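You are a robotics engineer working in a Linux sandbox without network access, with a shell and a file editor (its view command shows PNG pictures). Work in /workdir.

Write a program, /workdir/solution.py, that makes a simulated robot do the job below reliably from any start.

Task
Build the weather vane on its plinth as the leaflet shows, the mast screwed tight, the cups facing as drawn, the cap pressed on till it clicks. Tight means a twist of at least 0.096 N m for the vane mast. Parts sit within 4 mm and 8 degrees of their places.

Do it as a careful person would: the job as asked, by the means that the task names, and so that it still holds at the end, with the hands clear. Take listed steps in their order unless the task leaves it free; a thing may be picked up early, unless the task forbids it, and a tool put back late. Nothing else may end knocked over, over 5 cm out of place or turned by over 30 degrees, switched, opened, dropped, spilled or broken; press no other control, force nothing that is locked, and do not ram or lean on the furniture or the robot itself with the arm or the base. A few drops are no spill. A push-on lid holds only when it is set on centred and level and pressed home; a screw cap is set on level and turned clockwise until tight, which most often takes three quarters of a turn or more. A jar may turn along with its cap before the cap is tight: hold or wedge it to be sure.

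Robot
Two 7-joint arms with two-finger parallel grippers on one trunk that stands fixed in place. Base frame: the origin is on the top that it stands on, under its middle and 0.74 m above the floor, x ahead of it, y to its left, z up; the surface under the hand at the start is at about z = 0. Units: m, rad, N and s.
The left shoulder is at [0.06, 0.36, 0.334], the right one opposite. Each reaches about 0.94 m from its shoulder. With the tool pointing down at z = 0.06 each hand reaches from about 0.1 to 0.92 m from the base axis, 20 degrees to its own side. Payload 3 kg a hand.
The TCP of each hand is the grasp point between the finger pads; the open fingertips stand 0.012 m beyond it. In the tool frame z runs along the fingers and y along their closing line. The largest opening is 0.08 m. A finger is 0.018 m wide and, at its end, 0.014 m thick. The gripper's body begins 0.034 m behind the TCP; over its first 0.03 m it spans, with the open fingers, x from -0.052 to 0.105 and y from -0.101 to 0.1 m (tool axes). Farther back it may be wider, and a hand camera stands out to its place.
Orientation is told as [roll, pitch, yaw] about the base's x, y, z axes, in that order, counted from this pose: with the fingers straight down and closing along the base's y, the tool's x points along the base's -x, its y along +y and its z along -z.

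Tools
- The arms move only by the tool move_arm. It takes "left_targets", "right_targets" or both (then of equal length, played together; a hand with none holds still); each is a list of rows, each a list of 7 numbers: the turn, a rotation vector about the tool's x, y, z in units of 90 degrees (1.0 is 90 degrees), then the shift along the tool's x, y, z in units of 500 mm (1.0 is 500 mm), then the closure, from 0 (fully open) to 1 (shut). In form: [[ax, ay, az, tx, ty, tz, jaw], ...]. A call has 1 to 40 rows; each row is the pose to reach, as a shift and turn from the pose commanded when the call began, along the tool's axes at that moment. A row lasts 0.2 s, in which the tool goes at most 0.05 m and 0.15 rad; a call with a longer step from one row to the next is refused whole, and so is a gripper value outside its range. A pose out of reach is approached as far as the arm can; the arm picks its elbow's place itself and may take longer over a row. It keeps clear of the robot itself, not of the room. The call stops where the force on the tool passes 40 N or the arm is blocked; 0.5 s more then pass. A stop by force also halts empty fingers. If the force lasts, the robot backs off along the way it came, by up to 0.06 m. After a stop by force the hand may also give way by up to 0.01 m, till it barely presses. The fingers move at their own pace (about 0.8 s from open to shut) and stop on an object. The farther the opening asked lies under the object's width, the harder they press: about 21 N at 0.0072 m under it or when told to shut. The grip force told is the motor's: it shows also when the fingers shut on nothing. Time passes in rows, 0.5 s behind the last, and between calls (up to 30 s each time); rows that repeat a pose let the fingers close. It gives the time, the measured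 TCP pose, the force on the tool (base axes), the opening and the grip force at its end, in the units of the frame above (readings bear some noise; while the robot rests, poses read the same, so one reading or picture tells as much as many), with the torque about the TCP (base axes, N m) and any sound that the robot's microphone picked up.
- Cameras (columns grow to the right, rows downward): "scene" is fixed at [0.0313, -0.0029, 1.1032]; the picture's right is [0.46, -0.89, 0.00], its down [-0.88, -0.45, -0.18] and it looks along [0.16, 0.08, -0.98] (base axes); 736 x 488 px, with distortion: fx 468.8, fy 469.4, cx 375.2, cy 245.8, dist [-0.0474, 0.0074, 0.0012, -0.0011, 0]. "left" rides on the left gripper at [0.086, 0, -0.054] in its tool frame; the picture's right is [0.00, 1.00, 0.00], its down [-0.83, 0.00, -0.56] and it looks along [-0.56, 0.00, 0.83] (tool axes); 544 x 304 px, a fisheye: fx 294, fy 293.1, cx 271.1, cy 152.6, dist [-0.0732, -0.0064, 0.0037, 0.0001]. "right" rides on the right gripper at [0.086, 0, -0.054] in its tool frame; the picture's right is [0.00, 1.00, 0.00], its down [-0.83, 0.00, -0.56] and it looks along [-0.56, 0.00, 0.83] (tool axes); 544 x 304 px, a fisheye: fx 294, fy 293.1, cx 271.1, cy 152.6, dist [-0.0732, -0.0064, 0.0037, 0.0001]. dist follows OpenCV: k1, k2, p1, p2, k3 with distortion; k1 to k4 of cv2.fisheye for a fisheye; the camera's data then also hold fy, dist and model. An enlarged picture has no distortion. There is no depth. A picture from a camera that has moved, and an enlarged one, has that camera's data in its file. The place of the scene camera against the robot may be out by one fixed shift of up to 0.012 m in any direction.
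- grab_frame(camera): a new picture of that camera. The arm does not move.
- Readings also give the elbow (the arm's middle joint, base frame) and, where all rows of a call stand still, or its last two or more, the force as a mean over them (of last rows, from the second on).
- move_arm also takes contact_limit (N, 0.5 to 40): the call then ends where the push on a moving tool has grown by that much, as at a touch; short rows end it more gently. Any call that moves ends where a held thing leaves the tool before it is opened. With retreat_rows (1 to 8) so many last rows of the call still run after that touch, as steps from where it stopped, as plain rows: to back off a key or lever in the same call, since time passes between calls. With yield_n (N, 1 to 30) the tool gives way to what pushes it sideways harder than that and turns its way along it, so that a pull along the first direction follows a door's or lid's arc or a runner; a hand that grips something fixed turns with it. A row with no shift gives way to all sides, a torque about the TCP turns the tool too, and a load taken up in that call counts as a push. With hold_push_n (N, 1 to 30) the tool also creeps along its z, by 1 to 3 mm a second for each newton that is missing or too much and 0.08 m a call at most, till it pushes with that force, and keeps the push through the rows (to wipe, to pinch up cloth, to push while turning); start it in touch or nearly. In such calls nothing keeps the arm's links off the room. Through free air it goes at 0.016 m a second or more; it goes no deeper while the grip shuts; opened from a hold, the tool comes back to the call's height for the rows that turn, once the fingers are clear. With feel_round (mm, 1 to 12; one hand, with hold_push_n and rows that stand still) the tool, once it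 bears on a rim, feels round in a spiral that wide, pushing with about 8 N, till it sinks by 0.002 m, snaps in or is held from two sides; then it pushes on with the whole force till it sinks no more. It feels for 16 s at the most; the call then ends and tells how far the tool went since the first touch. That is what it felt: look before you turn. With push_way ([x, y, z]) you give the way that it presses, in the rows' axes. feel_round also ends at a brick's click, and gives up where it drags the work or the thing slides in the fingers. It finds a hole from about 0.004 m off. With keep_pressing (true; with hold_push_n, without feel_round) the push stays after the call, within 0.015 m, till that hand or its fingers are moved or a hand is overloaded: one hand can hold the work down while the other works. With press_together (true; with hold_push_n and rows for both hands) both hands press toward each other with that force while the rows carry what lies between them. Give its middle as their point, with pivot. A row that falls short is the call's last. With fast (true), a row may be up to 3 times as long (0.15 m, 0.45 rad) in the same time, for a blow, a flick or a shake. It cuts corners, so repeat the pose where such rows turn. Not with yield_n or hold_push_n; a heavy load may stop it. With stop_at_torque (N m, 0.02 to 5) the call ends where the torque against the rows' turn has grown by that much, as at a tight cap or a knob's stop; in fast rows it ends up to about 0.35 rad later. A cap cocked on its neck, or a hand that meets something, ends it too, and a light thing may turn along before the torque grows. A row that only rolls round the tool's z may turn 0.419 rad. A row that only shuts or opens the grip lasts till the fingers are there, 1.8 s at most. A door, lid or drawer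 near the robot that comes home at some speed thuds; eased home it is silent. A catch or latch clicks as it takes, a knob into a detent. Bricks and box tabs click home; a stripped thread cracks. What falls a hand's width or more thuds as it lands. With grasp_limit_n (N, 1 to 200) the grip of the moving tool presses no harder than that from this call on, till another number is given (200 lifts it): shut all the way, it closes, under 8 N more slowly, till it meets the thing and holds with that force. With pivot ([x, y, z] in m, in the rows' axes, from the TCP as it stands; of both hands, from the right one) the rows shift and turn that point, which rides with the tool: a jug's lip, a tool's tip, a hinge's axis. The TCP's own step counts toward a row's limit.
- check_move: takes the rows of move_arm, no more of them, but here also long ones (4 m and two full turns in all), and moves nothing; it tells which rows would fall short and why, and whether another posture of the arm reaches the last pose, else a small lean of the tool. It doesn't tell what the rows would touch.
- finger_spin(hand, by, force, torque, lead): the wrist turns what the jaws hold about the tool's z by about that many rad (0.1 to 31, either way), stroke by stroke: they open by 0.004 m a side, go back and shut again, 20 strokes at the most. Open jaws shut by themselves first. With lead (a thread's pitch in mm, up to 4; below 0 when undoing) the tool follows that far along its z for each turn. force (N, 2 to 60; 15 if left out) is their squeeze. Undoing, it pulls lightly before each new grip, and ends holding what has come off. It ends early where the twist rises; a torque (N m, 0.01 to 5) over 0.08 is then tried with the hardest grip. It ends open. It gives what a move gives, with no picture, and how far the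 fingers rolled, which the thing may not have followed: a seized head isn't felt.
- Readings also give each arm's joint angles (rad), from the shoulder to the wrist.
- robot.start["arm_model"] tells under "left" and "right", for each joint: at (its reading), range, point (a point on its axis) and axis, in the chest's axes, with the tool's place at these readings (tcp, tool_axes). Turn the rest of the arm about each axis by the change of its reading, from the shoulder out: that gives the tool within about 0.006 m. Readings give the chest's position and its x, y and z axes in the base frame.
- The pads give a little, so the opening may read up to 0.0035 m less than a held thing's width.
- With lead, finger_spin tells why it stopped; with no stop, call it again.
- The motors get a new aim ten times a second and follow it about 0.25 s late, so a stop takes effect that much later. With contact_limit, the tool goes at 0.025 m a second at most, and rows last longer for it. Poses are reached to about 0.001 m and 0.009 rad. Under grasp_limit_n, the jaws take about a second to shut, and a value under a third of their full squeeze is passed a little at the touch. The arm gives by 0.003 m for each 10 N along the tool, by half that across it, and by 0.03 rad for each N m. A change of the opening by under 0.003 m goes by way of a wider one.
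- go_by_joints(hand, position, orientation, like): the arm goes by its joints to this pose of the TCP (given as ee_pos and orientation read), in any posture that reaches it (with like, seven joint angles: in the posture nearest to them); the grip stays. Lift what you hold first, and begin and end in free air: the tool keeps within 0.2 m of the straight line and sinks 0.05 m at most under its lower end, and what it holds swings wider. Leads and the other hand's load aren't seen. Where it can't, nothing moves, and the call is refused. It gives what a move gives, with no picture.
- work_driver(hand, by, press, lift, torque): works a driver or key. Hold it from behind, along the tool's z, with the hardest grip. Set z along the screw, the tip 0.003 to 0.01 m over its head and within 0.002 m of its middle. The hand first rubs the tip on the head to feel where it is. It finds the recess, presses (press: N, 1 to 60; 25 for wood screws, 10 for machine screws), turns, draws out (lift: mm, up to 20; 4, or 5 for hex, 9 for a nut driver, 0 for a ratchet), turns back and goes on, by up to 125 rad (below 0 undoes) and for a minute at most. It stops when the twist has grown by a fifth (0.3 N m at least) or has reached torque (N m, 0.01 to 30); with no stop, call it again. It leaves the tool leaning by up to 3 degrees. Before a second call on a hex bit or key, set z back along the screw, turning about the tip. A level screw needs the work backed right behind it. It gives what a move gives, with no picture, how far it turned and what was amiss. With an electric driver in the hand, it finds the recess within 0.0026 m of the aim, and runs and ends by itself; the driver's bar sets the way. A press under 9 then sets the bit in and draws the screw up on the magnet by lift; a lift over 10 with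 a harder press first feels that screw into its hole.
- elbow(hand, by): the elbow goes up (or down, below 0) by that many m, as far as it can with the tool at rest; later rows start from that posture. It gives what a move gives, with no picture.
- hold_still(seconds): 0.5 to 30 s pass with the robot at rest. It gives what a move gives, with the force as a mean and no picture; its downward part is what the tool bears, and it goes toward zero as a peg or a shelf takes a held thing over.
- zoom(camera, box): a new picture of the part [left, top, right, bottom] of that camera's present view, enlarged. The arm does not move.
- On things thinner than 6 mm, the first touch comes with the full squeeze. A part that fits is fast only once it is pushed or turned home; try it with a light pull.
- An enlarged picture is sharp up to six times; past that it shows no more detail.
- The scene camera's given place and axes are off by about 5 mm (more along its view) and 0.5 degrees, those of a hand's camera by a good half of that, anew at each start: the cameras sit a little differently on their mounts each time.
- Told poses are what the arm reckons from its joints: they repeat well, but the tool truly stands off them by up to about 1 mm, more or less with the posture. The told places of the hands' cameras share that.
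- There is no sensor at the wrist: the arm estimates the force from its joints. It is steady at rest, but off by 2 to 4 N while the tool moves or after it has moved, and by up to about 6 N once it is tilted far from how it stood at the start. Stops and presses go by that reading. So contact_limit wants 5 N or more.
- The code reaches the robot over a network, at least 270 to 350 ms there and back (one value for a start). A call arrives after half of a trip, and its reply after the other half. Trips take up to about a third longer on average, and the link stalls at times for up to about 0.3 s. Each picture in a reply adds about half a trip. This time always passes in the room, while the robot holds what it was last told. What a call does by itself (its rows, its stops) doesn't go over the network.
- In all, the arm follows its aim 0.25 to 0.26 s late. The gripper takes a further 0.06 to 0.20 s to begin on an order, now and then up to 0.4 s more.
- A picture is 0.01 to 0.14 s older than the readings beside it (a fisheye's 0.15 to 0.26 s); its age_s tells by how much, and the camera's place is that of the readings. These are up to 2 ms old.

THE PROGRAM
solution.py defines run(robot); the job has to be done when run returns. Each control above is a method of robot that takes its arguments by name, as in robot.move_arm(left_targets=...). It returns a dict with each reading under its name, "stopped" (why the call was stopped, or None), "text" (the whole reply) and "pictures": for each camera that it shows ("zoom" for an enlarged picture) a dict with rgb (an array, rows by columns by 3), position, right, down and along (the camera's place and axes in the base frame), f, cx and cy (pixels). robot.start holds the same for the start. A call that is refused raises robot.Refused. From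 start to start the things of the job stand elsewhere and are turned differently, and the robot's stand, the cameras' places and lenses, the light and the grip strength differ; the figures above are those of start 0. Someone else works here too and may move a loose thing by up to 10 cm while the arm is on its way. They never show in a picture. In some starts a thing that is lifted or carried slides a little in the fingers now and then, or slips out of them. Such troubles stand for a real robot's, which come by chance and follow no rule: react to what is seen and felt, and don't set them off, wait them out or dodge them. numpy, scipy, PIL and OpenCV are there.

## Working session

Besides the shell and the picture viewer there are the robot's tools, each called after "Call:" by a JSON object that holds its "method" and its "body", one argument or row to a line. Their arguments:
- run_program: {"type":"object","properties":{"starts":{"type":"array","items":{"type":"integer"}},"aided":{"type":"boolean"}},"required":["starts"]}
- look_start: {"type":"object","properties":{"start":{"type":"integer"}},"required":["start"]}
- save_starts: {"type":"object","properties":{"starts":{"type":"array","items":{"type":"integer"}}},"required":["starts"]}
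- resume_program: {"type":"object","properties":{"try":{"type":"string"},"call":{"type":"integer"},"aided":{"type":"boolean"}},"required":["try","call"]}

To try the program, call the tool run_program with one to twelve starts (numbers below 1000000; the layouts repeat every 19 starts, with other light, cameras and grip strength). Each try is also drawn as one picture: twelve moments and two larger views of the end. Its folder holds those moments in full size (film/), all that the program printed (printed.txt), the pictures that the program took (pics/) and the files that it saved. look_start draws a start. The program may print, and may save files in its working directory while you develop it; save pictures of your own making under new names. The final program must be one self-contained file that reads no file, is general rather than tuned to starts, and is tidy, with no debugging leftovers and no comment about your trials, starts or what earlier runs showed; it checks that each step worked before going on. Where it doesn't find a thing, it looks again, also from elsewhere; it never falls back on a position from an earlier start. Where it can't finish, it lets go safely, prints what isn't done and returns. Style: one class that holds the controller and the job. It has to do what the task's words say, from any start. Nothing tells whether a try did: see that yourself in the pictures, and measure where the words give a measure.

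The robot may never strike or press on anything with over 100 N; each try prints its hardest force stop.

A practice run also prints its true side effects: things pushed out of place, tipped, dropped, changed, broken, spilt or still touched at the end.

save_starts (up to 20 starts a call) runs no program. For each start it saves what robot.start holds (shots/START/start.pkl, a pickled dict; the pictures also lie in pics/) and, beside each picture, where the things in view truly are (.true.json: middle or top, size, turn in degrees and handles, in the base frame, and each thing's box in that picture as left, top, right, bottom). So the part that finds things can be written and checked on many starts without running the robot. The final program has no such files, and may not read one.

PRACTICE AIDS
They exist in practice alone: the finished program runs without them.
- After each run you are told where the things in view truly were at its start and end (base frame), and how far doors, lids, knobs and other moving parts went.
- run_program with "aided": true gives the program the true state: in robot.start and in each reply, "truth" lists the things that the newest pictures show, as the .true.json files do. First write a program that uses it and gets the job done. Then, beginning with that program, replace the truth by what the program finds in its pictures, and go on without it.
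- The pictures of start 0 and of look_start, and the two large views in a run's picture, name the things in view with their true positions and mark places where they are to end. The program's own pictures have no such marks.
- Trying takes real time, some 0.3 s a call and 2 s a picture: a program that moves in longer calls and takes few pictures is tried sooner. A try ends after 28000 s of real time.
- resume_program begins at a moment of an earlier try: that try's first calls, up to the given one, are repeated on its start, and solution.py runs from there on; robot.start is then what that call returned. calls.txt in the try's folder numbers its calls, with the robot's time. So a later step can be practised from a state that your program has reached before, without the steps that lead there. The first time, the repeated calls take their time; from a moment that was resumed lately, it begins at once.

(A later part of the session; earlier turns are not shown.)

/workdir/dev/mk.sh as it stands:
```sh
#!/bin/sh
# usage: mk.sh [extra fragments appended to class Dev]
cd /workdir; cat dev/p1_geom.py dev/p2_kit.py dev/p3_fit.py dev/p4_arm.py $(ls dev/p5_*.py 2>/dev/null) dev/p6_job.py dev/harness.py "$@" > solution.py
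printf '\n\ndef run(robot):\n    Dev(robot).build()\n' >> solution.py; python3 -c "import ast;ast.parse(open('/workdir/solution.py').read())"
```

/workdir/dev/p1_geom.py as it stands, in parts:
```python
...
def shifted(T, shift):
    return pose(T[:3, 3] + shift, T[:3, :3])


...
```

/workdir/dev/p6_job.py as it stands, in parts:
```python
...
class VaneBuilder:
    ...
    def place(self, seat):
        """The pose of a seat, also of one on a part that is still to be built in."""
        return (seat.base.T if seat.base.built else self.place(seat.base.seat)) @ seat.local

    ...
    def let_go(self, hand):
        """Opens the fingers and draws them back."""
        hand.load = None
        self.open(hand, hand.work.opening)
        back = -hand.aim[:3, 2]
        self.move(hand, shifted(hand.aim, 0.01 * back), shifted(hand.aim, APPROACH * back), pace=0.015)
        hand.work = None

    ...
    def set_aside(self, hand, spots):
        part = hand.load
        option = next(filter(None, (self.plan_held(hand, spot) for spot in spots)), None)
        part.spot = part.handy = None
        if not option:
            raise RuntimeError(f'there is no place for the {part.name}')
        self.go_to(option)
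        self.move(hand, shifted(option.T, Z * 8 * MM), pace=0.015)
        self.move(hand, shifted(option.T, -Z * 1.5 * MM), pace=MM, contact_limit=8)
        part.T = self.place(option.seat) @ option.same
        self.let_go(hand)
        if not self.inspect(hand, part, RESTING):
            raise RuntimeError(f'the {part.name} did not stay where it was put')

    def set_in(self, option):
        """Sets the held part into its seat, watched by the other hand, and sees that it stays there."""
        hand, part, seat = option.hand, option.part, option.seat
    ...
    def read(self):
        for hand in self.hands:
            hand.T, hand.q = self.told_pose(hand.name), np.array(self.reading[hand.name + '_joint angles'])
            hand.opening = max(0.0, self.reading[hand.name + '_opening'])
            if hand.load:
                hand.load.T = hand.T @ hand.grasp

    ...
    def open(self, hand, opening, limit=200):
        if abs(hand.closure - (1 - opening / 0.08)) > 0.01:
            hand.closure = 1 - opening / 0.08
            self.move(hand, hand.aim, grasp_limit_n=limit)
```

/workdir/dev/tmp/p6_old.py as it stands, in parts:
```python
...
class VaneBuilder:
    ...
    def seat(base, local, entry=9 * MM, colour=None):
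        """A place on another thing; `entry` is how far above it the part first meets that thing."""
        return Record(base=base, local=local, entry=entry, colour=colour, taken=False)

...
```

```bash
cd /workdir && cat dev/p3_fit.py dev/p4_arm.py
```

```text
# ----------------------------------------------------------------------------------- laying models on pictures

def make_view(rgb, T, f, cx, cy):
    """A picture without distortion; T is the camera's pose (x to the right, y down, z along the view)."""
    return Record(rgb=rgb, smooth=cv2.GaussianBlur(rgb.astype(np.float32), (0, 0), 0.9), T=T, f=f,
                  centre=np.array([cx, cy]), size=np.array(rgb.shape[1::-1]), slack=None)


def project(view, points):
    local = apply(inv(view.T), points)
    return view.f * local[..., :2] / np.maximum(local[..., 2:], 1e-3) + view.centre


def back_project(view, pixels, height):
    rays = np.insert((np.asarray(pixels, float) - view.centre) / view.f, 2, 1, axis=-1) @ view.T[:3, :3].T
    return view.T[:3, 3] + rays * (height - view.T[2, 3]) / rays[..., 2:]


def hidden(eye, points, things, grow=-0.15 * MM):
    """Which of the points the things hide from the eye."""
    result = np.zeros(len(points), bool)
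    for thing in things:
        back = inv(thing.T)
        start, local = apply(back, eye), apply(back, points)
        rays = unit(local - start)
        near = np.flatnonzero(norm(np.cross(thing.model.middle - start, rays)) < thing.model.radius + grow)
        for planes in thing.model.planes if len(near) else ():
            height = planes[:, :3] @ start + planes[:, 3] - grow
            if height.max() < 0.02:  # the camera's own housing
                continue
            rate = (local[near] - start) @ planes[:, :3].T
            cut = -height / np.where(np.abs(rate) < 1e-12, 1e-12, rate)
            enter = np.where(rate < 0, cut, 0).max(1)
            result[near] |= enter < np.where(rate >= 0, cut, 1).min(1).clip(max=1)
    return result


def edge_points(view, thing, others=(), count=350):
    """Points on the visible edges of a thing: their places, pixels, and the edges' normals in the picture."""
    m, eye = thing.model, view.T[:3, 3]
    facing = np.einsum('ek,ejk->ej', unit(apply(inv(thing.T), eye) - m.ends.mean(1)), m.normals)
    outline = (facing[:, 0] > 0) != (facing[:, 1] > 0)
    chosen = outline | (m.sharp & (facing.min(1) > 0.08))
    ends = apply(thing.T, m.ends[chosen])
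    pixels = project(view, ends)
    lengths = norm(pixels[:, 1] - pixels[:, 0]).clip(1e-6, 3000)
    lengths /= np.sqrt(np.maximum(1, lengths / 40))  # a long straight edge tells less than its length suggests
    total = np.cumsum(lengths)
    stations = np.arange(1.0, total[-1], max(2.0, total[-1] / (3 * count))) if len(total) else np.zeros(0)
    index = np.searchsorted(total, stations)
    share = ((total[index] - stations) / lengths[index])[:, None]
    points = ends[index, 0] * share + ends[index, 1] * (1 - share)
    normals = unit(pixels[index, 1] - pixels[index, 0])[:, ::-1] * (1, -1)
    at = project(view, points)
    keep = np.flatnonzero((at > 4).all(1) & (at < view.size - 5).all(1) & ((points - eye) @ view.T[:3, 2] > 0.02))
    keep = keep[~hidden(eye, points[keep], [thing]) & ~hidden(eye, points[keep], others, 0.2 * MM)]
    keep = keep[np.linspace(0, len(keep) - 1, min(count, len(keep))).astype(int)]
    return points[keep], at[keep], normals[keep]


def edge_strength(view, pixels, normals, reach):
    """How marked an edge is (0 to 1) at each whole-pixel step along the normals."""
    steps = np.arange(-reach - 1, reach + 2)[None, :, None]
    profile = 0
    for side in (-1.5, 0, 1.5):
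        grid = (pixels + side * normals[:, ::-1] * (1, -1))[:, None] + steps * normals[:, None]
        profile = profile + cv2.remap(view.smooth, grid.astype(np.float32), None, cv2.INTER_LINEAR,
                                      borderMode=cv2.BORDER_REPLICATE) / 3
    slope = norm(profile[:, 2:] - profile[:, :-2]) / (profile[:, 1:-1].mean(2) + 40)
    return slope / (slope + 0.08)


def nearest_edge(strength, expected, spread):
    """The offset and strength of the edge that best suits the expected offset, for each point."""
    reach = strength.shape[1] // 2
    left, middle, right = strength[:, :-2], strength[:, 1:-1], strength[:, 2:]
    slopes = [s / (1 - s) for s in (left, middle, right)]
    offsets = np.arange(1 - reach, reach) + np.clip(
        0.5 * (slopes[0] - slopes[2]) / (slopes[0] - 2 * slopes[1] + slopes[2] - 1e-9), -0.5, 0.5)
    peaks = np.where((middle >= left) & (middle > right) & (middle > 0.2), middle, 0)
    best = (peaks ** 2 * np.exp(-0.5 * ((offsets - expected[:, None]) / spread) ** 2)).argmax(1)
    rows = np.arange(len(best))
    return offsets[rows, best], peaks[rows, best]


def fit(views, things, others=(), search=True):
    """Moves the things so that their edges lie on those in the views.

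    thing.slack and view.slack (None for a fixed camera) tell how far each may be off, as a shift and a turn along
    the base axes.  Each thing gets its new pose T, its `match` (the share of its edges that were found) and `seen`.
    """
    movers = list(things) + [view for view in views if view.slack is not None]
    slack = np.concatenate([mover.slack for mover in movers]) + 1e-7
    first = [mover.T for mover in movers]
    pivots = [apply(thing.T, getattr(thing, 'pivot', thing.model.middle)) for thing in things]
    pivots += [pivots[0]] * (len(movers) - len(things))
    state = np.zeros(len(slack))
    for stage in range(0 if search else 1, 4):
        rows, samples, owners = [], [], []
        for view, (k, thing) in itertools.product(views, enumerate(things)):
            points, pixels, normals = edge_points(view, thing, [t for t in (*things, *others) if t is not thing])
            if not len(points):
                continue
            depth = (points - view.T[:3, 3]) @ view.T[:3, 2]
            lean = -((pixels - view.centre) * normals).sum(1, keepdims=True) / view.f
            gain = np.hstack([normals, lean]) @ view.T[:3, :3].T * (view.f / depth)[:, None]
            row = np.zeros((len(points), len(slack)))
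            for j, mover in enumerate(movers):
                if mover is thing or mover is view:
                    lever = points - pivots[j] - state[6 * j:6 * j + 3] * slack[6 * j:6 * j + 3]
                    row[:, 6 * j:6 * j + 6] = np.hstack([gain, np.cross(lever, gain)]) * (1 if j == k else -1)
            rows.append(row * slack)
            samples.append((view, pixels, normals, np.maximum(0.6, 0.08 * MM * view.f / depth)))
            owners.append(np.full(len(points), k))
        if not rows:
            for thing in things:
                thing.match, thing.seen = 0.0, 0
            return
        J, owners, noise = np.concatenate(rows), np.concatenate(owners), np.concatenate([s[3] for s in samples])
        reach = int(np.clip(2.5 * np.percentile(norm(J), 90), 8, 110)) if stage == 0 else 10
        strength = np.concatenate([edge_strength(*sample[:3], reach) for sample in samples])
        step = sample_step(J, strength) if stage == 0 else np.zeros(len(slack))
        for spread in (3.5, 2.5, 2.0, 1.5) if stage < 2 else (2.0, 1.5):
            offsets, peaks = nearest_edge(strength, J @ step, spread * noise[:, None] / 0.6)
            weights = peaks ** 2 / (1 + ((offsets - J @ step) / (spread * noise)) ** 2) ** 2 / (8 * noise ** 2)
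            step = np.linalg.solve(J.T * weights @ J + np.eye(len(slack)), J.T @ (weights * offsets) - state)
        state += step
        for j, mover in enumerate(movers):
            mover.T = twisted(first[j], (state * slack)[6 * j:6 * j + 6], pivots[j])
    found = (np.abs(offsets - J @ step) < 2.5 * noise) * np.clip((peaks - 0.15) / 0.2, 0, 1)
    for k, thing in enumerate(things):
        thing.seen = int((owners == k).sum())
        thing.match = float(found[owners == k].mean()) if thing.seen else 0.0


def sample_step(J, strength):
    """The step (in units of the slack) that puts the most points on edges, by sampling from coarse to fine."""
    random = np.random.default_rng(0)
    every = max(1, len(J) // 350)
    J, strength = J[::every].astype(np.float32), strength[::every].astype(np.float32)
    reach = strength.shape[1] // 2
    base = np.arange(len(J))[:, None] * strength.shape[1] + reach
    best, width = np.zeros((1, J.shape[1])), 1.0
    scale = np.median(norm(J))
    while True:
        blur = max(1.0, 0.3 * width * scale)
        span = 2 * int(blur / 2) + 1
        wide = cv2.GaussianBlur(cv2.dilate(strength, np.ones((1, span))), (0, 0), blur, sigmaY=0.01).ravel()
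        trials = np.concatenate([best, best[random.integers(len(best), size=1500)]
                                 + width * random.standard_normal((1500, J.shape[1]))])
        offsets = np.rint(J @ trials.T.astype(np.float32)).astype(int).clip(-reach, reach)
        scores = wide[base + offsets].mean(0) - 0.002 * (trials ** 2).sum(1)
        best = trials[np.argsort(-scores)[:40]]
        if width * scale < 2:
            return best[0]
        width *= 0.55


# ------------------------------------------------------------------------------------------------------ an arm

def make_arm(told, chest):
    axes = unit(np.array(told['axis']))
    return Record(at=np.array(told['at']), low=np.array(told['range'])[:, 0], high=np.array(told['range'])[:, 1],
                  points=np.array(told['point']) + chest, axes=axes, spins=np.cross(np.eye(3), axes[:, None]),
                  tool=pose(told['tcp'] + chest, rot(rotvec(np.array(told['tool_axes']).T))))


def forward(arm, q):
    """For rows of joint angles: the tool's poses, and a point on each joint's axis and its direction."""
    turn, shift = np.tile(np.eye(3), (len(q), 1, 1)), np.zeros((len(q), 3))
    points, axes = np.zeros((2, len(q), 7, 3))
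    for i, spin in enumerate(arm.spins):
        points[:, i], axes[:, i] = turn @ arm.points[i] + shift, turn @ arm.axes[i]
        by = (q[:, i] - arm.at[i])[:, None, None]
        turn = turn @ (np.eye(3) + np.sin(by) * spin + (1 - np.cos(by)) * (spin @ spin))
        shift = points[:, i] - turn @ arm.points[i]
    T = np.tile(np.eye(4), (len(q), 1, 1))
    T[:, :3, :3], T[:, :3, 3] = turn, shift
    return T @ arm.tool, points, axes


def inverse(arm, goals, seeds=None):
    """Postures with the elbow up for the tool's poses, and how awkward each is (infinite if out of reach)."""
    goals = np.array(goals).reshape(-1, 4, 4)
    if seeds is None:
        way = heading((goals[:, :3, 3] - 0.1 * goals[:, :3, 2] - arm.points[0]).T)
        yaw = np.arctan2(-goals[:, 1, 0] - goals[:, 0, 1], goals[:, 1, 1] - goals[:, 0, 0])
        middle = (arm.low[6] + arm.high[6]) / 2
        seeds = np.tile([0, 0, 0, 2.3, 0, 0.9, 0], (len(goals), 1))
        seeds[:, 0], seeds[:, 6] = arm.axes[0, 2] * way, wrap(arm.axes[0, 2] * (way - yaw) - middle) + middle
    q = np.array(np.broadcast_to(seeds, (len(goals), 7)))
    for step in range(30):
        T, points, axes = forward(arm, q)
        error = np.hstack([goals[:, :3, 3] - T[:, :3, 3],
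                           0.3 * rotvec(goals[:, :3, :3] @ T[:, :3, :3].transpose(0, 2, 1))])
        J = np.concatenate([np.cross(axes, T[:, None, :3, 3] - points), 0.3 * axes], 2)
        square = J.transpose(0, 2, 1) @ J
        drift = -q * (0, 0, 0.4, 0, 0.1, 0, 0) + np.maximum(0, arm.low + 0.3 - q) - np.maximum(0, q - arm.high + 0.3)
        drift *= step < 24
        rest = error[..., None] - J.transpose(0, 2, 1) @ drift[..., None]
        change = drift + (J @ np.linalg.solve(square + 1e-4 * np.eye(6), rest))[..., 0]
        q = np.clip(q + change / np.maximum(1, np.abs(change).max(1, keepdims=True) / 0.35), arm.low, arm.high)
    room = np.minimum(q - arm.low, arm.high - q) - (0.2, 0.2, 0.2, 0.07, 0.2, 0.15, 0.4)
    agility = np.sqrt(np.linalg.eigvalsh(square)[:, 0].clip(0))
    cost = (np.maximum(0, 1 - room / 0.2) ** 2).sum(1) + q ** 2 @ (0, 0, 1, 0, 0.15, 0, 0)
    cost += 0.0015 / (agility + 1e-3) ** 2
    good = (norm(error) < 5e-4) & (room.min(1) > 0) & (np.abs(q[:, 2]) < 0.7) & (agility > 0.03)
    return q, np.where(good, cost, np.inf)


def links(arm, q):
    """For rows of joint angles: the tool's poses, and balls (x, y, z, radius) round the links from the foot up."""
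    T, points, axes = forward(arm, q)
    shoulder, upper, elbow, wrist = points[:, 1], points[:, 2], points[:, 3], points[:, 5]
    fore = axes[:, 4] * np.sign(((wrist - elbow) * axes[:, 4]).sum(1, keepdims=True))
    balls = [(shoulder - Z * drop, radius) for drop, radius in ((0.3, 0.085), (0.22, 0.072), (0.15, 0.068), (0.08, 0.07))]
    balls += [(shoulder + (upper - shoulder) * share, 0.068) for share in (0.25, 0.5, 0.75)]
    for side in (1, -1):
        balls += [(shoulder + side * 0.068 * axes[:, 1], 0.066), (elbow + side * 0.05 * axes[:, 3], 0.066)]
    balls += [(wrist - back * fore, 0.062) for back in (0.34, 0.27, 0.2)]
    balls += [(wrist - back * fore + arm.axes[0, 2] * out * axes[:, 5], radius)
              for back, out, radius in ((0.15, 0.05, 0.045), (0.08, 0.075, 0.04), (0, 0.075, 0.055))]
    balls += [(wrist, 0.058)] + [(T[:, :3, 3] - back * T[:, :3, 2], 0.05) for back in (0.18, 0.25)]
    return T, np.stack([np.insert(centre, 3, radius, axis=1) for centre, radius in balls], 1)


def box_gap(T, boxes, balls):
    """The least distance between boxes that ride with the tool and some balls."""
    local = (balls[:, :3] - T[:3, 3]) @ T[:3, :3]
    middle, half = bounds(np.concatenate([boxes[:, 0] - boxes[:, 1], boxes[:, 0] + boxes[:, 1]]))
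    near = (np.abs(local - middle) - half).max(1) < balls[:, 3] + 0.03
    gaps = norm(np.maximum(np.abs(local[near, None] - boxes[:, 0]) - boxes[:, 1], 0)) - balls[near, 3:]
    return gaps.min(initial=0.03)


def as_balls(points, radius=0.0):
    return np.insert(np.asarray(points, float).reshape(-1, 3), 3, radius, axis=1)
```

```bash
cd /workdir && cat dev/p5_find.py dev/harness.py dev/fake.py
```

```text
# ---------------------------------------------------------------------------------------------- finding things

# Lightness, red less green and green less blue, as logarithms counted from the board's colour; then their spreads.
COLOURS = {'board': ((-0.06, -0.01, -0.01), (0.15, 0.035, 0.035)), 'black': ((-0.8, 0.02, 0.0), (0.3, 0.04, 0.04)),
           'white': ((0.5, 0.06, 0.05), (0.3, 0.045, 0.055)), 'wood': ((0.15, 0.16, 0.28), (0.4, 0.06, 0.08)),
           'brown': ((-0.12, 0.34, 0.25), (0.25, 0.05, 0.06)), 'red': ((-0.25, 0.85, 0.08), (0.5, 0.25, 0.08)),
           'yellow': ((-0.2, 0.22, 0.95), (0.6, 0.07, 0.22)), 'blue': ((-0.3, -0.24, -0.42), (0.4, 0.08, 0.13)),
           'green': ((-0.25, -0.42, 0.38), (0.5, 0.13, 0.13))}
RIM = np.ones((9, 9), np.uint8)


def lies_over(thing, points):
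    """Which of the points are straight over the thing's bounding box."""
    middle, half = bounds(thing.model.corners)
    return (np.abs(apply(inv(thing.T), points) - middle) < half)[..., :2].all(-1)


def classify(view, board):
    """Gives the view `open`, the pixels that show the board or what is on it, and a map for each colour."""
    pixels = np.stack(np.meshgrid(*map(np.arange, view.size)), 2)
    view.open = lies_over(board, back_project(view, pixels, board.T[2, 3])).astype(np.uint8)
    logs = np.log(view.smooth + 10)
    logs -= np.median(logs[view.open > 0], 0) if view.open.any() else 0
    shade = logs @ np.float32([[1 / 3, 1, 0], [1 / 3, -1, 1], [1 / 3, 0, -1]])
    light = cv2.medianBlur(np.uint8(128 + 100 * (shade[..., 0] * view.open).clip(-1, 1)), 121)
    shade[..., 0] -= ((light - 128.0) / 100).clip(-0.4, 0.2)
    odds = np.array([(1 + (((shade - mean) / spread) ** 2).sum(2) / 10) ** -7 / spread.prod()
                     for mean, spread in np.float32(list(COLOURS.values()))])
    view.maps = dict(zip(COLOURS, odds / odds.sum(0)))
    glare, pale = view.smooth[..., :2].min(2) > 235, view.smooth[..., 2] > 222
    view.maps['white'][glare], view.maps['wood'][glare] = pale[glare], ~pale[glare]


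def cover(view, T, solids):
    """The silhouette of some solids with a margin, and the pixel at its top left."""
    outlines = [project(view, apply(T, solid)).clip(-300, 850) for solid in solids
                if apply(inv(view.T) @ T, solid)[:, 2].min() > 0.03]
    corners = np.concatenate(outlines or [[(0, 0)]]).astype(int)
    low, high = corners.min(0) - 6, corners.max(0) + 7
    mask = np.zeros((high - low)[::-1], np.uint8)
    for outline in outlines:
        cv2.fillConvexPoly(mask, cv2.convexHull(np.int32((outline - low) * 8)), 1, shift=3)
    return mask, low


def window(image, corner, size):
    """A part of an image, with zeros beyond its border."""
    return cv2.warpAffine(image, np.float32([[1, 0, -corner[0]], [0, 1, -corner[1]]]), tuple(map(int, size)))


def blot(view, thing):
    """Marks the pixels of a known thing as telling nothing about any other."""
    mask, corner = cover(view, thing.T, thing.model.solids)
    view.open &= 1 - window(cv2.dilate(mask, RIM[:4, :4]), -corner, view.size)


def overlap(view, colour, mask, corner, reach=(0, 0)):
    """For shifts of a silhouette: the area in it that has the colour, and the area that tells for or against it."""
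    frame = corner - reach, np.add(mask.shape[::-1], np.multiply(reach, 2))
    shown = np.float32(window(view.open, *frame))
    tint = window(view.maps[colour], *frame) * shown
    inside, visible, beside = [cv2.matchTemplate(image, np.float32(template), cv2.TM_CCORR) / (mask.sum() + 1) for
                               image, template in ((tint, mask), (shown, mask), (tint, cv2.dilate(mask, RIM) - mask))]
    return inside, visible + 0.8 * beside


def agreement(views, thing):
    """How well the colours in the views bear out a thing's pose (0 to 1), and in how many views' worth it shows."""
    inside, shown = np.sum([overlap(view, thing.colour, *cover(view, thing.T, thing.model.dyed)) for view in views], 0)
    return inside.item() / (shown.item() + 0.1), shown.item()


def showing(m, turn):
    """The model of what shows of a resting part: if it stands, its peg may be in a holder."""
    return m.body if turn[2, 2] > 0.9 else m


def guesses(view, thing, ground_at):
    """For each patch of the thing's colour and each way to rest, the poses that explain the patch best."""
    m = thing.model
    middle, half = bounds(np.concatenate(m.dyed))
    patches = cv2.morphologyEx(np.uint8(view.maps[thing.colour] > 0.5) & view.open, cv2.MORPH_CLOSE, RIM[:5, :5])
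    for left, top, width, height, area in cv2.connectedComponentsWithStats(patches)[2][1:]:
        centre = np.array([left + width / 2, top + height / 2])
        ground = ground_at(view, centre)
        span = 2 * norm(half) * view.f / norm(back_project(view, centre, ground) - view.T[:3, 3])
        for stances in m.stances if np.hypot(width, height) > 0.3 * span else ():
            level, scored = ground + ((middle - m.corners) @ stances[0][2]).max(), []
            solids = showing(m, stances[0]).dyed
            for stance in stances:
                mask, corner = cover(view, pose(back_project(view, centre, level) - stance @ middle, stance), solids)
                if area > 0.25 * mask.sum():
                    reach = np.abs(np.subtract(mask.shape[::-1], (width + 12, height + 12))) // 2 + 4
                    inside, shown = overlap(view, thing.colour, mask, corner, reach)
                    _, score, _, at = cv2.minMaxLoc(inside / np.maximum(shown, 0.7))
                    scored.append((score, pose(back_project(view, centre + at - reach, level) - stance @ middle, stance)))
            yield from (T for score, T in heapq.nlargest(3, scored, key=lambda item: item[0]) if score > 0.3)


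def gap_between(m, first, second):
    """How far two poses of a model differ: the least shift of a corner that takes one to the other."""
    return min(norm(apply(first @ same, m.corners[::7]) - apply(second, m.corners[::7])).max() for same in m.same)


def find(views, thing, others, ground_at, likely=()):
    """The best pose of a thing in the views by colours and edges, as a record with a score."""
    def candidate(T, leeway=None):
        return Record(model=showing(thing.model, T), colour=thing.colour, T=T, slack=leeway)

    def belief(T):
        return agreement(views, candidate(T))[0] * (1 if T[2, 2] > 0.9 else 0.9)

    best, tried = Record(score=0), []
    for poses in likely, itertools.chain(*(guesses(view, thing, ground_at) for view in views)):
        for T in sorted(poses, key=belief, reverse=True) if best.score < 0.6 else ():
            if len(tried) > 8 or belief(T) < max(0.25, 0.8 * best.score):
                break
            if all(gap_between(thing.model, T, other) > 2 * MM + 0.1 * thing.model.radius for other in tried):
                tried.append(T)
                for leeway, trust in (slack(2.5, 0.4, 6, 1), 1), (slack(3, 5, 6, 3), 0.8):
                    trial = candidate(T, leeway)
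                    fit([view for view in views if agreement([view], trial)[1] > 0.2], [trial], others)
                    trial.score = trust * trial.match * belief(trial.T); TRIED.append(trial)
                    best = max(best, trial, key=lambda trial: trial.score)
                    if best.score > 0.6:
                        break
    best.model = thing.model
    return best
TRIED=[]


# ======================================================================= development harness (not part of the final)
import pickle, time, os, sys
from PIL import Image
NAMES={'north tile':('tile','red'),'east tile':('tile','yellow'),'south tile':('tile','blue'),'west tile':('tile','green'),'bearing bead':('bead','white'),
 'arrow shaft':('shaft','wood'),'arrow head':('head','red'),'tail fin':('fin','blue'),'spacer tube':('spacer','black'),'rotor cross':('cross','wood'),
 'wind cup':('cup','white'),'vane mast':('mast','wood'),'spindle cap':('cap','black')}
def from_truth(t):
    name,colour=NAMES[t['name']]; m=KIT[name]; R=rot(Z*np.radians(t['yaw']-(90 if name=='cup' else 0)))
    return Record(name=name,colour=colour,model=m,T=pose(np.array(t['centre'])-R@m.middle,R),seat=None,tilt=t['tilt'])
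def overlay(view,things,others=()):
    im=view.rgb.copy()
    for k,t in enumerate(things):
        _,px,_=edge_points(view,t,[o for o in (*things,*others) if o is not t],200)
        for u,v in px: cv2.circle(im,(int(round(u*8)),int(round(v*8))),6,[(0,255,255),(255,0,255)][k%2],-1,cv2.LINE_AA,3)
    return im[::-1,::-1]
def tilt_of(T): return np.degrees(angle(T[:3,2],Z))
def show_T(t): return f"{(apply(t.T,t.model.middle)/MM).round(1)} y{np.degrees(heading(t.T[:3,0])):.1f} t{tilt_of(t.T):.1f}"
class Dev(VaneBuilder):
    n=0; ncall=0; truth=()
    def __init__(s,robot):
        s.log=open('log.txt','w'); s.cpu=time.process_time()
        if 'arm_model' in robot.start and robot.start['clock']<0.1: super().__init__(robot)
        else: s.resume(robot)
    def resume(s,robot):
        import glob
        for f in sorted(glob.glob('/workdir/runs/*/state_*.pkl'))[::-1]:
            if abs(float(f.split('_t')[-1][:-4])-robot.start['clock'])<0.35:
                d=pickle.load(open(f,'rb'))
                if all(norm(np.subtract(d['reading'][k],robot.start[k]))<0.002 for k in('left_ee_pos','right_ee_pos')): break
        else: raise SystemExit('no state')
        s.__dict__.update(d); s.robot=robot; s.reading=robot.start; s.board.model=BOARD
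        fresh=[p for st in leaflet(make_thing('plinth','brown')) for p in st]
        for t,n in zip(s.parts,fresh):
            t.seat.local,t.seat.entry,t.seat.proud=n.seat.local,n.seat.entry,n.seat.proud
            for k,v in vars(n).items(): vars(t).setdefault(k,v)
        for t in(s.plinth,*s.parts): t.model=KIT[t.name]
        s.read(); s.note('resumed',f)
        while len(s.steps)>1 and s.steps[0][0].name!=s.step_name: del s.steps[0]
    def save(s):
        ms=[(t,t.model) for t in(s.plinth,s.board,*s.parts)]
        for t,_ in ms: t.model=None
        d={k:v for k,v in s.__dict__.items() if k not in('robot','log','cpu','tried','trials')}; d['reading']={k:v for k,v in s.reading.items() if k!='pictures'}
        pickle.dump(d,open(f"state_{s.ncall:04d}_t{s.last_clock:.1f}.pkl",'wb'))
        for t,m in ms: t.model=m
    last_clock=0
    def advance(s,step):
        s.step_name=step[0].name; s.note('== advance',step[0].name,'call',s.ncall,'load',[h.load and h.load.name for h in s.hands],'unsure' if s.unsure else '')
        if not any(h.work for h in s.hands) and s.ncall: s.save()
        try: return super().advance(step)
        except (RuntimeError,s.robot.Refused) as e: s.note('!! TROUBLE',e); raise
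    def note(s,*a,views=None,things=None,others=()):
        tag=''
        if views:
            s.n+=1; tag=f'#{s.n:03d}'
            ims=[overlay(v,things,others) for v in views]
            if len(ims)>3: ims=[np.vstack(ims[k::len(ims)//2]) for k in range(len(ims)//2)] if len(ims)%2==0 else ims
            H=max(i.shape[0] for i in ims)
            Image.fromarray(np.hstack([np.pad(i,((0,H-i.shape[0]),(0,0),(0,0))) for i in ims])).save(f'v{s.n:03d}.jpg',quality=88)
            pickle.dump(dict(views=[(v.T,v.f,v.centre,cv2.imencode('.jpg',v.rgb,[1,97])[1]) for v in views],things=[(getattr(getattr(t,'thing',t),'name',''),t.T) for t in things],
               hands=[(h.T,h.opening) for h in s.hands],world=[(t.name,t.T) for t in s.known()]),open(f'v{s.n:03d}.pkl','wb'))
        print(f"{s.reading['clock']:6.1f}",tag,*a,file=s.log,flush=True)
    def call(s,control,**k):
        cpu=time.process_time()-s.cpu; s.ncall+=1
        try: r=super().call(control,**k)
        except s.robot.Refused as e: s.note('REFUSED',control,e); raise
        s.cpu=time.process_time(); s.last_clock=r['clock']
        h=k.get('hand') or ('left' if 'left_targets' in k else 'right')
        extra=[l for l in r['text'].split('\n') if not l.startswith(('left_','right_','clock','chest','truth')) and 'joints allow' not in l and 'so far' not in l and 'head pan' not in l]
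        s.note('  ',s.ncall,control[:4],h[0],r[h+'_ee_pos'],r[h+'_orientation'],'F',r[h+'_wrist_force'],'op',r[h+'_opening'],r[h+'_gripper_force'],
               {a:b for a,b in k.items() if a not in('hand','position','orientation','like','left_targets','right_targets','grasp_limit_n')} or '',
               'dq %.2f'%np.abs(np.array(k['like'])-r[h+'_joint angles']).max() if 'like' in k else '','cpu %.1f'%cpu if cpu>1.5 else '',*extra)
        return r
    def zoom(s,hand,frame):
        s.ncall+=1
        r=s.robot.zoom(camera=hand.name,box=[int(v) for v in frame]); p=r['pictures']['zoom']; s.last_clock=r.get('clock',s.last_clock)
        s.truth=r.get('truth',[])+[t for t in s.truth if t.get('at')==s.reading['clock']]
        for t in s.truth: t['at']=s.reading['clock']
        return make_view(p['rgb'],hand.T@hand.mount,p['f'],p['cx'],p['cy'])
    def against(s,x):
        mid=apply(x.T,x.model.middle)
        c=[t for t in s.truth if NAMES.get(t['name'],[0])[0]==x.name and norm(t['centre']-mid)<0.03]
        if not c: return ''
        t=min(c,key=lambda t:norm(t['centre']-mid))
        return f"| err {((mid-t['centre'])/MM).round(1)} true y{t['yaw']-(90 if x.name=='cup' else 0):.0f} t{t['tilt']}"
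    def measure(s,views,thing,lee):
        t=super().measure(views,thing,lee); t.kind={id(RESTING):'rest',id(HELD):'held',id(SEATED):'seat',id(FIXED):'fix',id(SWAYING):'sway'}[id(lee)]; t.before=thing.T; t.views=views
        s.trials=[t]+getattr(s,'trials',[]); return t
    def report(s):
        trials,s.trials=s.trials,[]
        for k,tr in enumerate(trials):
            t=tr.thing; views=tr.views; off=f"d{norm(apply(t.T,t.model.middle)-apply(tr.before,t.model.middle))/MM:.1f}/{np.degrees(norm(rotvec((inv(t.T)@tr.before)[:3,:3]))):.0f}"
            if len(views)>1 and k==0: off+=f" off {(apply(inv(s.place(t.seat))@t.T,-Z*t.model.peg)/MM+Z*t.model.peg/MM).round(1)}"
            s.note('M',t.name,tr.kind,f"m{tr.match:.2f}{'W'*tr.wide}",show_T(t),off,s.against(t),views=views if k==0 else None,things=trials,others=s.hand_models()+s.known(*(x.thing for x in trials)))
    def inspect(s,*a): r=super().inspect(*a); s.report(); return r
    def watch(s,*a): r=super().watch(*a); s.report(); return r
    def feel(s,hand):
        r=super().feel(hand); s.note('X feel',s.reading[hand.name+'_moment'],hand.opening); return r
    def calibrate(s,hand):
        m=hand.mount; super().calibrate(hand); s.note('cal',hand.name,hand.calibrated,((hand.mount-m)[:3,3]/MM).round(1),np.degrees(rotvec((inv(m)@hand.mount)[:3,:3])).round(2))
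    def map_board(s,views):
        super().map_board(views); s.note('survey',len(views),'free',len(s.free),views=views[-6:],things=s.known(),others=s.hand_models())
        for t in(s.plinth,*s.parts):
            if t.T is None: s.note('   S MISSING',t.colour,t.name)
            elif not t.built or t is s.plinth: s.note('   S',t.colour,t.name,show_T(t),s.against(t))
    def go_to(s,o):
        s.note('option',o.part.colour,o.part.name,o.hand.name,'to',o.seat and getattr(o.seat.base,'name','board'),f"w{o.grip.width/MM:.0f} tilt{np.degrees(angle(o.T[:3,2],-Z)):.0f} cost{o.cost:.1f} drop{o.drop/MM:.0f}",'at',(o.T[:3,3]/MM).round())
        super().go_to(o)
    def post_watcher(s,o):
        super().post_watcher(o); w=o.hand.other; d=s.place(o.part.seat)[:3,3]-(w.T@w.mount)[:3,3]
        s.note('watcher',w.name,f'dist {norm(d):.2f} way {np.degrees(heading(d)):.0f} down {np.degrees(np.arcsin(-unit(d)[2])):.0f}')
"""kinematic stand-in for the robot: checks planning offline (no pictures)"""
import sys,json
src=''.join(open(f'/workdir/dev/{p}.py').read() for p in('p1_geom','p2_kit','p3_fit','p4_arm','p5_find','p6_job','harness'))
exec(compile(src,'all','exec'))
class Fake:
    class Refused(Exception): pass
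    def __init__(s,n):
        s.start=pickle.load(open(f'/workdir/shots/{n}/start.pkl','rb'))
        tr=json.load(open(f'/workdir/shots/{n}/pics/000_scene.true.json')); tr=tr if isinstance(tr,list) else tr['things']
        for h in('left','right'):
            try: t2=json.load(open(f'/workdir/shots/{n}/pics/000_{h}.true.json')); tr+=[t for t in(t2 if isinstance(t2,list) else t2['things']) if not any(t['centre']==u['centre'] for u in tr)]
            except FileNotFoundError: pass
        s.start['truth']=tr
        s.r={k:v for k,v in s.start.items()}; s.r['text']=''; s.r['stopped']=None; s.arm={h:make_arm(s.start['arm_model'][h],np.array([0,0,.334])) for h in('left','right')}; s.n=0
    def put(s,h,T,q):
        s.r[h+'_ee_pos']=T[:3,3].round(5).tolist(); s.r[h+'_orientation']=Rotation.from_matrix(T[:3,:3]@TOOL_DOWN).as_euler('xyz').round(5).tolist(); s.r[h+'_joint angles']=list(q); return dict(s.r)
    def go_by_joints(s,hand,position,orientation,like):
        s.r['clock']+=1.5+np.abs(np.array(like)-s.r[hand+'_joint angles']).max()*1.2; s.n+=1
        return s.put(hand,pose(position,Rotation.from_euler('xyz',orientation).as_matrix()@TOOL_DOWN),like)
    def move_arm(s,**k):
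        h='left' if 'left_targets' in k else 'right'; row=np.array(k[h+'_targets'][-1]); assert len(k[h+'_targets'])<=40
        T=pose(s.r[h+'_ee_pos'],Rotation.from_euler('xyz',s.r[h+'_orientation']).as_matrix()@TOOL_DOWN)@pose(row[3:6]*.5,rot(row[:3]*PI/2))
        s.r[h+'_opening']=0.08*(1-row[6]) if row[6]<1 else s.width; s.r['clock']+=1+0.2*len(k[h+'_targets'])
        q,c=inverse(s.arm[h],T,np.array(s.r[h+'_joint angles']))
        if not np.isfinite(c[0]): print('   ?? move out of planned reach',h,T[:3,3].round(3),q.round(2))
        return dict(s.put(h,T,q[0]),text='click' if k.get('contact_limit')==12 else '')
    def finger_spin(s,**k): return dict(s.r,stopped='tight',text='torque asked')
class Off(Dev):
    def save(s): pass
    def zoom(s,*a): return Record()
    def calibrate(s,hand): hand.calibrated=True
    def inspect(s,*a): return True
    def watch(s,*a): return True
    def feel(s,*a): return 0
    def survey(s):
        s.overview(True)
        if s.plinth.T is None:
            th=[from_truth(t) for t in s.robot.start['truth'] if t['name'] in NAMES]; cups=[t for t in th if t.name=='cup']; cups[RED].colour='red'
            yc=[t for t in th if t.name=='mast'][0].T[1,3]+0.14
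            s.plinth.T=pose([0.305,yc-0.005,0.0435]); s.board.T=pose([0.305,yc-0.005,0.019]); s.walls=s.board.T[:2,3]+ROOM
            for p in s.parts:
                t=next(t for t in th if (t.name,t.colour)==(p.name,p.colour)); th=[x for x in th if x is not t]; p.T=t.T
                if t.tilt>30:
                    R=rot(Z*heading(t.T[:3,0]))@aligning(p.model.rests[3 if t.tilt<80 else 2],-Z); c=apply(t.T,p.model.middle)-R@p.model.middle; c[2]=0.019-(p.model.corners@R[2]).min(); p.T=pose(c,R)
        grid=apply(s.board.T,[(x,y,0) for x in np.arange(-0.11,0.18,0.01) for y in np.arange(-0.39,0.4,0.01)])
        pts=np.concatenate([apply(t.T,t.model.points) for t in s.known()])
        s.free=grid[cdist(grid[:,:2],pts[:,:2]).min(1)>0.025]
        s.fixtures=np.concatenate([s.stand,as_balls(apply(s.board.T,LEAFLET),0.008)]); s.unsure=False
    def go_to(s,o):
        s.robot.width=o.grip.width; super().go_to(o)
        if o.seat: print(f"->{getattr(o.seat.base,'name','board'):6s} tilt {np.degrees(angle(o.T[:3,2],-Z)):.0f} c{o.cost:.1f} drop{o.drop*1e3:.0f} t{s.reading['clock']:.0f} j{s.robot.n} cpu{time.process_time()-s.c0:.0f}")
        else: print(f"  {o.part.name:6s}{o.part.colour:7s}{o.hand.name[0]} w{o.grip.width*1e3:.0f} tilt {np.degrees(angle(o.T[:3,2],-Z)):.0f} c{o.cost:.1f}",end=' ')
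RED=0
if __name__=='__main__':
  os.chdir('/tmp')
  for n in map(int,sys.argv[1:]):
    print('start',n); d=Off(Fake(n)); d.c0=time.process_time()
    try: d.build()
    except StopIteration: print('no truth')
    print('END',n,'t%.0f'%d.reading['clock'],'cpu%.0f'%(time.process_time()-d.c0),'j',d.robot.n)
```

```bash
cd /workdir && python3 - <<'E'
import re
p='dev/p6_job.py'; s=open(p).read()
s=s.replace("""        self.let_go(hand)
        self.check_seated(hand, part)

    def check_seated(self, hand, part):
        part.T, part.built = shifted(self.place(part.seat), Z * part.seat.proud), True
""","""        self.let_go(hand)
        self.check_seated(hand, part, seat.proud)

    def check_seated(self, hand, part, proud=0.0):
        part.T, part.built = shifted(self.place(part.seat), Z * proud), True
""")
open(p,'w').write(s)
E
(OMP_NUM_THREADS=1 python3 dev/fake.py 13 1 > /tmp/f1.txt 2>&1 &  OMP_NUM_THREADS=1 python3 dev/fake.py 0 5 > /tmp/f2.txt 2>&1; wait); cat /tmp/f1.txt /tmp/f2.txt | cut -c1-150
```

```text
start 13
  mast  wood   r w6 tilt 0 c0.1 ->plinth tilt 0 c0.1 drop0 t16 j4 cpu16
  mast  wood   r w6 tilt 0 c0.1   mast  wood   l w20 tilt 60 c1.5   cap   black  r w18 tilt 10 c0.4 ->board  tilt 10 c0.8 drop0 t103 j16 cpu27
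  tile  red    l w6 tilt 40 c0.4 ->plinth tilt 40 c0.7 drop0 t130 j21 cpu37
  tile  green  l w6 tilt 40 c0.4 ->plinth tilt 40 c0.7 drop0 t167 j27 cpu46
  tile  blue   l w6 tilt 40 c0.5 ->plinth tilt 40 c0.6 drop0 t202 j33 cpu54
  tile  yellow l w6 tilt 40 c0.4 ->plinth tilt 40 c0.7 drop0 t241 j41 cpu62
  bead  white  l w18 tilt 10 c0.6 ->mast   tilt 10 c1.7 drop64 t267 j45 cpu68
  shaft wood   l w24 tilt 10 c0.7 ->mast   tilt 10 c1.2 drop52 t304 j52 cpu76
  fin   blue   l w4 tilt 20 c0.8 ->shaft  tilt 20 c1.0 drop0 t332 j56 cpu83
  head  red    r w4 tilt 10 c0.6 ->shaft  tilt 10 c0.7 drop0 t367 j63 cpu90
  spacerblack  r w14 tilt 10 c0.1 ->mast   tilt 10 c0.4 drop8 t403 j69 cpu97
  cross wood   r w24 tilt 20 c0.2 ->mast   tilt 20 c0.1 drop0 t436 j74 cpu105
Trying again, as there is no free way for the arm.
Trying again, as there is no free way for the arm.
Trying again, as there is no free way for the arm.
  cup   white  l w36 tilt 15 c0.9 ->cross  tilt 15 c0.4 drop0 t496 j88 cpu121
  cup   white  l w33 tilt 30 c2.3 ->cross  tilt 30 c0.3 drop0 t526 j93 cpu123
  cup   red    l w36 tilt 15 c0.4 ->cross  tilt 15 c0.2 drop0 t557 j99 cpu124
  cup   white  r w36 tilt 60 c4.3 ->board  tilt 60 c1.8 drop0 t585 j103 cpu126
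  cup   white  l w36 tilt 15 c1.2 ->cross  tilt 15 c0.2 drop0 t614 j107 cpu127
  cap   black  r w18 tilt 0 c0.4 ->mast   tilt 0 c0.4 drop0 t651 j114 cpu129
  cap   black  r w0 tilt 0 c0.1 The weather vane is built.
END 13 t685 cpu132 j 118
start 1
  cup   white  r w33 tilt 50 c1.3 ->board  tilt 50 c0.9 drop0 t17 j4 cpu11
  cup   white  r w36 tilt 48 c1.1 ->board  tilt 48 c0.4 drop0 t36 j6 cpu11
  cup   red    r w36 tilt 30 c0.3 ->board  tilt 30 c0.4 drop0 t60 j10 cpu13
  mast  wood   r w6 tilt 0 c0.1 ->plinth tilt 0 c0.2 drop0 t81 j13 cpu14
  mast  wood   r w6 tilt 0 c0.1   mast  wood   r w20 tilt 70 c0.9   cap   black  r w18 tilt 0 c0.5 ->board  tilt 0 c0.3 drop0 t159 j22 cpu19
  tile  red    l w6 tilt 40 c0.4 ->plinth tilt 40 c0.9 drop0 t187 j27 cpu21
  tile  green  l w6 tilt 40 c0.4 ->plinth tilt 40 c0.7 drop0 t223 j33 cpu25
  tile  blue   r w6 tilt 40 c1.0 ->plinth tilt 40 c0.7 drop0 t254 j39 cpu26
  tile  yellow r w6 tilt 40 c0.4 ->plinth tilt 40 c0.7 drop0 t289 j44 cpu30
  bead  white  l w18 tilt 10 c0.3 ->mast   tilt 10 c1.8 drop64 t322 j51 cpu34
  shaft wood   r w24 tilt 10 c0.5 ->mast   tilt 10 c1.2 drop52 t362 j57 cpu37
  fin   blue   l w4 tilt 10 c0.6 ->shaft  tilt 10 c0.1 drop0 t396 j62 cpu39
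  head  red    r w4 tilt 10 c0.3 ->shaft  tilt 10 c1.5 drop0 t431 j68 cpu40
  spacerblack  r w14 tilt 10 c0.2 ->mast   tilt 10 c0.4 drop8 t466 j74 cpu42
  cross wood   r w24 tilt 10 c0.2 ->mast   tilt 10 c0.1 drop0 t497 j79 cpu44
  cup   white  r w36 tilt 45 c0.4 ->cross  tilt 45 c0.4 drop0 t533 j86 cpu46
  cup   white  r w33 tilt 10 c1.1 ->cross  tilt 10 c0.2 drop0 t565 j91 cpu49
  cup   white  r w36 tilt 25 c2.1 ->cross  tilt 25 c0.7 drop0 t597 j97 cpu50
  cup   red    r w36 tilt 15 c0.4 ->cross  tilt 15 c0.2 drop0 t630 j103 cpu53
  cap   black  r w18 tilt 0 c0.3 ->mast   tilt 0 c0.4 drop0 t660 j109 cpu56
  cap   black  r w0 tilt 0 c0.1 The weather vane is built.
END 1 t698 cpu58 j 115
start 0
  cup   white  r w36 tilt 15 c0.7 ->board  tilt 15 c0.3 drop0 t21 j5 cpu8
  cap   black  r w18 tilt 10 c1.3 ->board  tilt 10 c1.0 drop0 t49 j9 cpu10
  mast  wood   l w6 tilt 0 c0.1 ->plinth tilt 0 c0.1 drop0 t69 j11 cpu12
  mast  wood   l w6 tilt 0 c0.1   mast  wood   l w20 tilt 70 c0.8   tile  red    l w6 tilt 50 c0.5 ->plinth tilt 50 c0.5 drop0 t155 j22 cpu16
  tile  green  l w6 tilt 40 c0.5 ->plinth tilt 40 c0.7 drop0 t197 j30 cpu21
  tile  blue   l w6 tilt 40 c0.5 ->plinth tilt 40 c0.6 drop0 t231 j36 cpu22
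  tile  yellow l w6 tilt 40 c0.4 ->plinth tilt 40 c0.7 drop0 t266 j43 cpu25
  bead  white  l w18 tilt 10 c0.7 ->mast   tilt 10 c1.7 drop64 t292 j47 cpu26
  shaft wood   l w24 tilt 10 c0.6 ->mast   tilt 10 c1.2 drop52 t326 j52 cpu29
  fin   blue   l w4 tilt 30 c3.2 ->shaft  tilt 30 c0.3 drop0 t354 j56 cpu31
  head  red    r w4 tilt 0 c0.9 ->shaft  tilt 0 c0.6 drop0 t390 j64 cpu33
  spacerblack  l w14 tilt 10 c0.3 ->mast   tilt 10 c0.4 drop8 t425 j70 cpu35
  cross wood   r w24 tilt 20 c0.2 ->mast   tilt 20 c0.3 drop0 t463 j76 cpu36
  cup   white  l w36 tilt 15 c0.4 ->cross  tilt 15 c0.1 drop0 t499 j81 cpu38
  cup   white  l w36 tilt 0 c1.2 ->cross  tilt 0 c0.7 drop0 t530 j86 cpu39
  cup   white  l w36 tilt 15 c1.1 ->cross  tilt 15 c0.2 drop0 t563 j90 cpu42
  cup   red    r w33 tilt 10 c1.9 ->cross  tilt 10 c0.1 drop0 t605 j100 cpu48
  cap   black  r w18 tilt 20 c0.2 ->mast   tilt 20 c0.8 drop0 t637 j105 cpu50
  cap   black  l w0 tilt 0 c0.1 The weather vane is built.
END 0 t673 cpu51 j 109
start 5
  cup   white  r w36 tilt 25 c1.3 ->board  tilt 25 c0.5 drop0 t22 j5 cpu8
  cap   black  l w18 tilt 10 c1.0 ->board  tilt 10 c0.8 drop0 t46 j9 cpu10
  mast  wood   r w6 tilt 0 c0.1 ->plinth tilt 0 c0.1 drop0 t73 j14 cpu12
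  mast  wood   r w6 tilt 0 c0.1   mast  wood   l w20 tilt 60 c1.4   tile  red    l w6 tilt 50 c0.6 ->plinth tilt 50 c0.5 drop0 t159 j25 cpu15
  tile  green  l w6 tilt 40 c0.4 ->plinth tilt 40 c0.7 drop0 t192 j31 cpu19
  tile  blue   l w6 tilt 40 c0.5 ->plinth tilt 40 c0.6 drop0 t227 j37 cpu20
  tile  yellow l w6 tilt 40 c0.4 ->plinth tilt 40 c0.7 drop0 t268 j46 cpu23
  bead  white  l w18 tilt 10 c0.6 ->mast   tilt 10 c1.7 drop64 t295 j50 cpu25
  shaft wood   l w24 tilt 10 c0.7 ->mast   tilt 10 c1.2 drop52 t331 j57 cpu26
  fin   blue   l w4 tilt 20 c0.8 ->shaft  tilt 20 c1.0 drop0 t359 j61 cpu28
  head  red    r w4 tilt 10 c0.6 ->shaft  tilt 10 c0.7 drop0 t394 j68 cpu29
  spacerblack  r w14 tilt 10 c0.1 ->mast   tilt 10 c0.4 drop8 t427 j74 cpu31
  cross wood   r w24 tilt 10 c0.2 ->mast   tilt 10 c0.1 drop0 t463 j80 cpu32
  cup   white  l w36 tilt 0 c0.5 ->cross  tilt 0 c0.1 drop0 t498 j87 cpu34
  cup   white  r w36 tilt 15 c0.3 ->cross  tilt 15 c0.2 drop0 t535 j93 cpu35
  cup   white  r w36 tilt 30 c1.2 ->cross  tilt 62 c1.0 drop0 t573 j100 cpu41
  cup   red    l w36 tilt 30 c1.2 ->cross  tilt 30 c0.5 drop0 t615 j107 cpu43
  cap   black  l w18 tilt 0 c0.8 ->mast   tilt 0 c0.4 drop0 t648 j113 cpu44
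  cap   black  l w0 tilt 0 c0.1 The weather vane is built.
END 5 t684 cpu46 j 117
```

```bash
cd /workdir && cat dev/tmp/det.py | head -60; ls runs | tr '\n' ' '; ps aux --sort=-%cpu | head -5
```

```text
exec(open('/workdir/dev/tmp/ovdata.py').read()); exec(open('/workdir/dev/p5_find.py').read())
import time

B_=model([box((-130,210),(-400,410),(-19,0))],spacing=50)
for s in map(int,sys.argv[1:]):
    vv,hands,th,pl=ov(s); views=vv[0]+vv[1]; t0=time.time()
    board=Record(model=BOARD,T=pose((0.3,0,0.019)))
    for v in views: classify(v,board)
    g=lambda v,px: 0.019
    best=find(views,pl,hands,g); print(s,'plinth',round(best.score,2),((best.T-pl.T)[:3,3]/MM).round(1),np.degrees(heading(best.T[:3,0])).round(1),round(time.time()-t0,1))
    board.T=pose(best.T[:3,3]-Z*0.0245); known=hands+[best]
    for v in views:
        classify(v,board)
        for h in hands+[Record(model=LABEL,T=board.T)]: blot(v,h)
    def g(v,px): return best_pl.T[2,3] if lies_over(best_pl,back_project(v,px,best_pl.T[2,3])) else 0.019
    best_pl=best
    for t in sorted(th,key=lambda t:(t.name=='mast' )*0.07-t.model.radius+(t.colour=='black')):
        t0=time.time(); TRIED.clear(); b=find(views,t,known,g); tried=TRIED
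        if not b.score: print('  none',t.name); continue
        mid=apply(b.T,t.model.middle); u=min([x for x in th if x.name==t.name and x.colour==t.colour],key=lambda x:norm(apply(x.T,x.model.middle)-mid))
        e=min(norm(rotvec((b.T@S)[:3,:3]@u.T[:3,:3].T)) for S in t.model.same)
        far=[x.score for x in tried if norm(apply(x.T,t.model.middle)-mid)>0.03]; near=[x.score for x in tried if norm(apply(x.T,t.model.middle)-mid)<=0.03 and min(norm(rotvec((b.T@S)[:3,:3]@x.T[:3,:3].T)) for S in t.model.same)>0.3]
        bad=norm(mid-apply(u.T,u.model.middle))>0.0035 or (e>0.07 and u.tilt<5) or b.score<max(0.5,max(far,default=0)+0.15*(t.colour!='white' or t.name=='bead'),max(near,default=0)+0.05)
        if bad: print(f'  {t.name:6s}{t.colour:7s} {b.score:.2f} m{b.match:.2f}',((mid-apply(u.T,u.model.middle))/MM).round(),f'{np.degrees(e):.0f}deg tilt {np.degrees(angle(b.T[:3,2],Z)):.0f}/{u.tilt} far {max(far,default=0):.2f} near {max(near,default=0):.2f} t{time.time()-t0:.1f}')
        known.append(b)
        for v in views: blot(v,b)
    sheet([overlay(v,known[2:]+[Record(model=LABEL,T=board.T),board]) for v in (views[0],views[1],views[4],views[5])],2,f'/tmp/det{s}.png',500)
002_start3 003_start14 004_start14 005_start14 006_start14 007_start0 007_start1 007_start12 007_start15 007_start4 007_start5 008_start14 008_start15 009_start11 009_start16 009_start3 009_start9 010_start3 010_start9 011_start10 011_start3 011_start7 012_start10 012_start3 012_start7 USER       PID %CPU %MEM    VSZ   RSS TTY      STAT START   TIME COMMAND
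root         1  0.3  0.3  66228 13532 ?        S<Ll Dec23   0:58 /process_api --firecracker-init --addr 0.0.0.0:2024 --max-ws-buffer-size 32768 --block-local-connections --log-vsock-port 5002 --control-vsock-port 5001 --listen-vsock-port 2024 --tcp-readiness-only --auth-required
root      4611  0.2  0.0      0     0 ?        I    Dec23   0:03 [kdamond.0]
```

```bash
cd /workdir && (OMP_NUM_THREADS=1 python3 dev/tmp/det.py 0 1 4 > /tmp/d1.txt 2>&1 & OMP_NUM_THREADS=1 python3 dev/tmp/det.py 5 12 15 > /tmp/d2.txt 2>&1; wait); cat /tmp/d1.txt /tmp/d2.txt | cut -c1-150; sh dev/mk.sh
```

```text
0 plinth 0.47 [-0.6 -1.   0.8] 0.0 3.0
1 plinth 0.5 [ 1.3  0.3 -0.2] -0.1 2.6
4 plinth 0.52 [-0.9 -0.7  0.4] 0.1 1.4
  cup   white   0.53 m0.98 [-1.  1.  5.] 75deg tilt 73/69 far 0.00 near 0.48 t4.9
  spacerblack   0.48 m0.70 [-1.  0. -0.] 0deg tilt 0/0 far 0.28 near 0.23 t2.9
5 plinth 0.53 [-0.   0.6 -0.2] -0.1 2.2
12 plinth 0.54 [ 1.1 -0.3 -1.1] -0.1 1.5
15 plinth 0.54 [-0.1  0.5  0.8] -0.1 1.5
  cap   black   0.61 m0.86 [1. 1. 0.] 0deg tilt 0/0 far 0.29 near 0.56 t2.4
```

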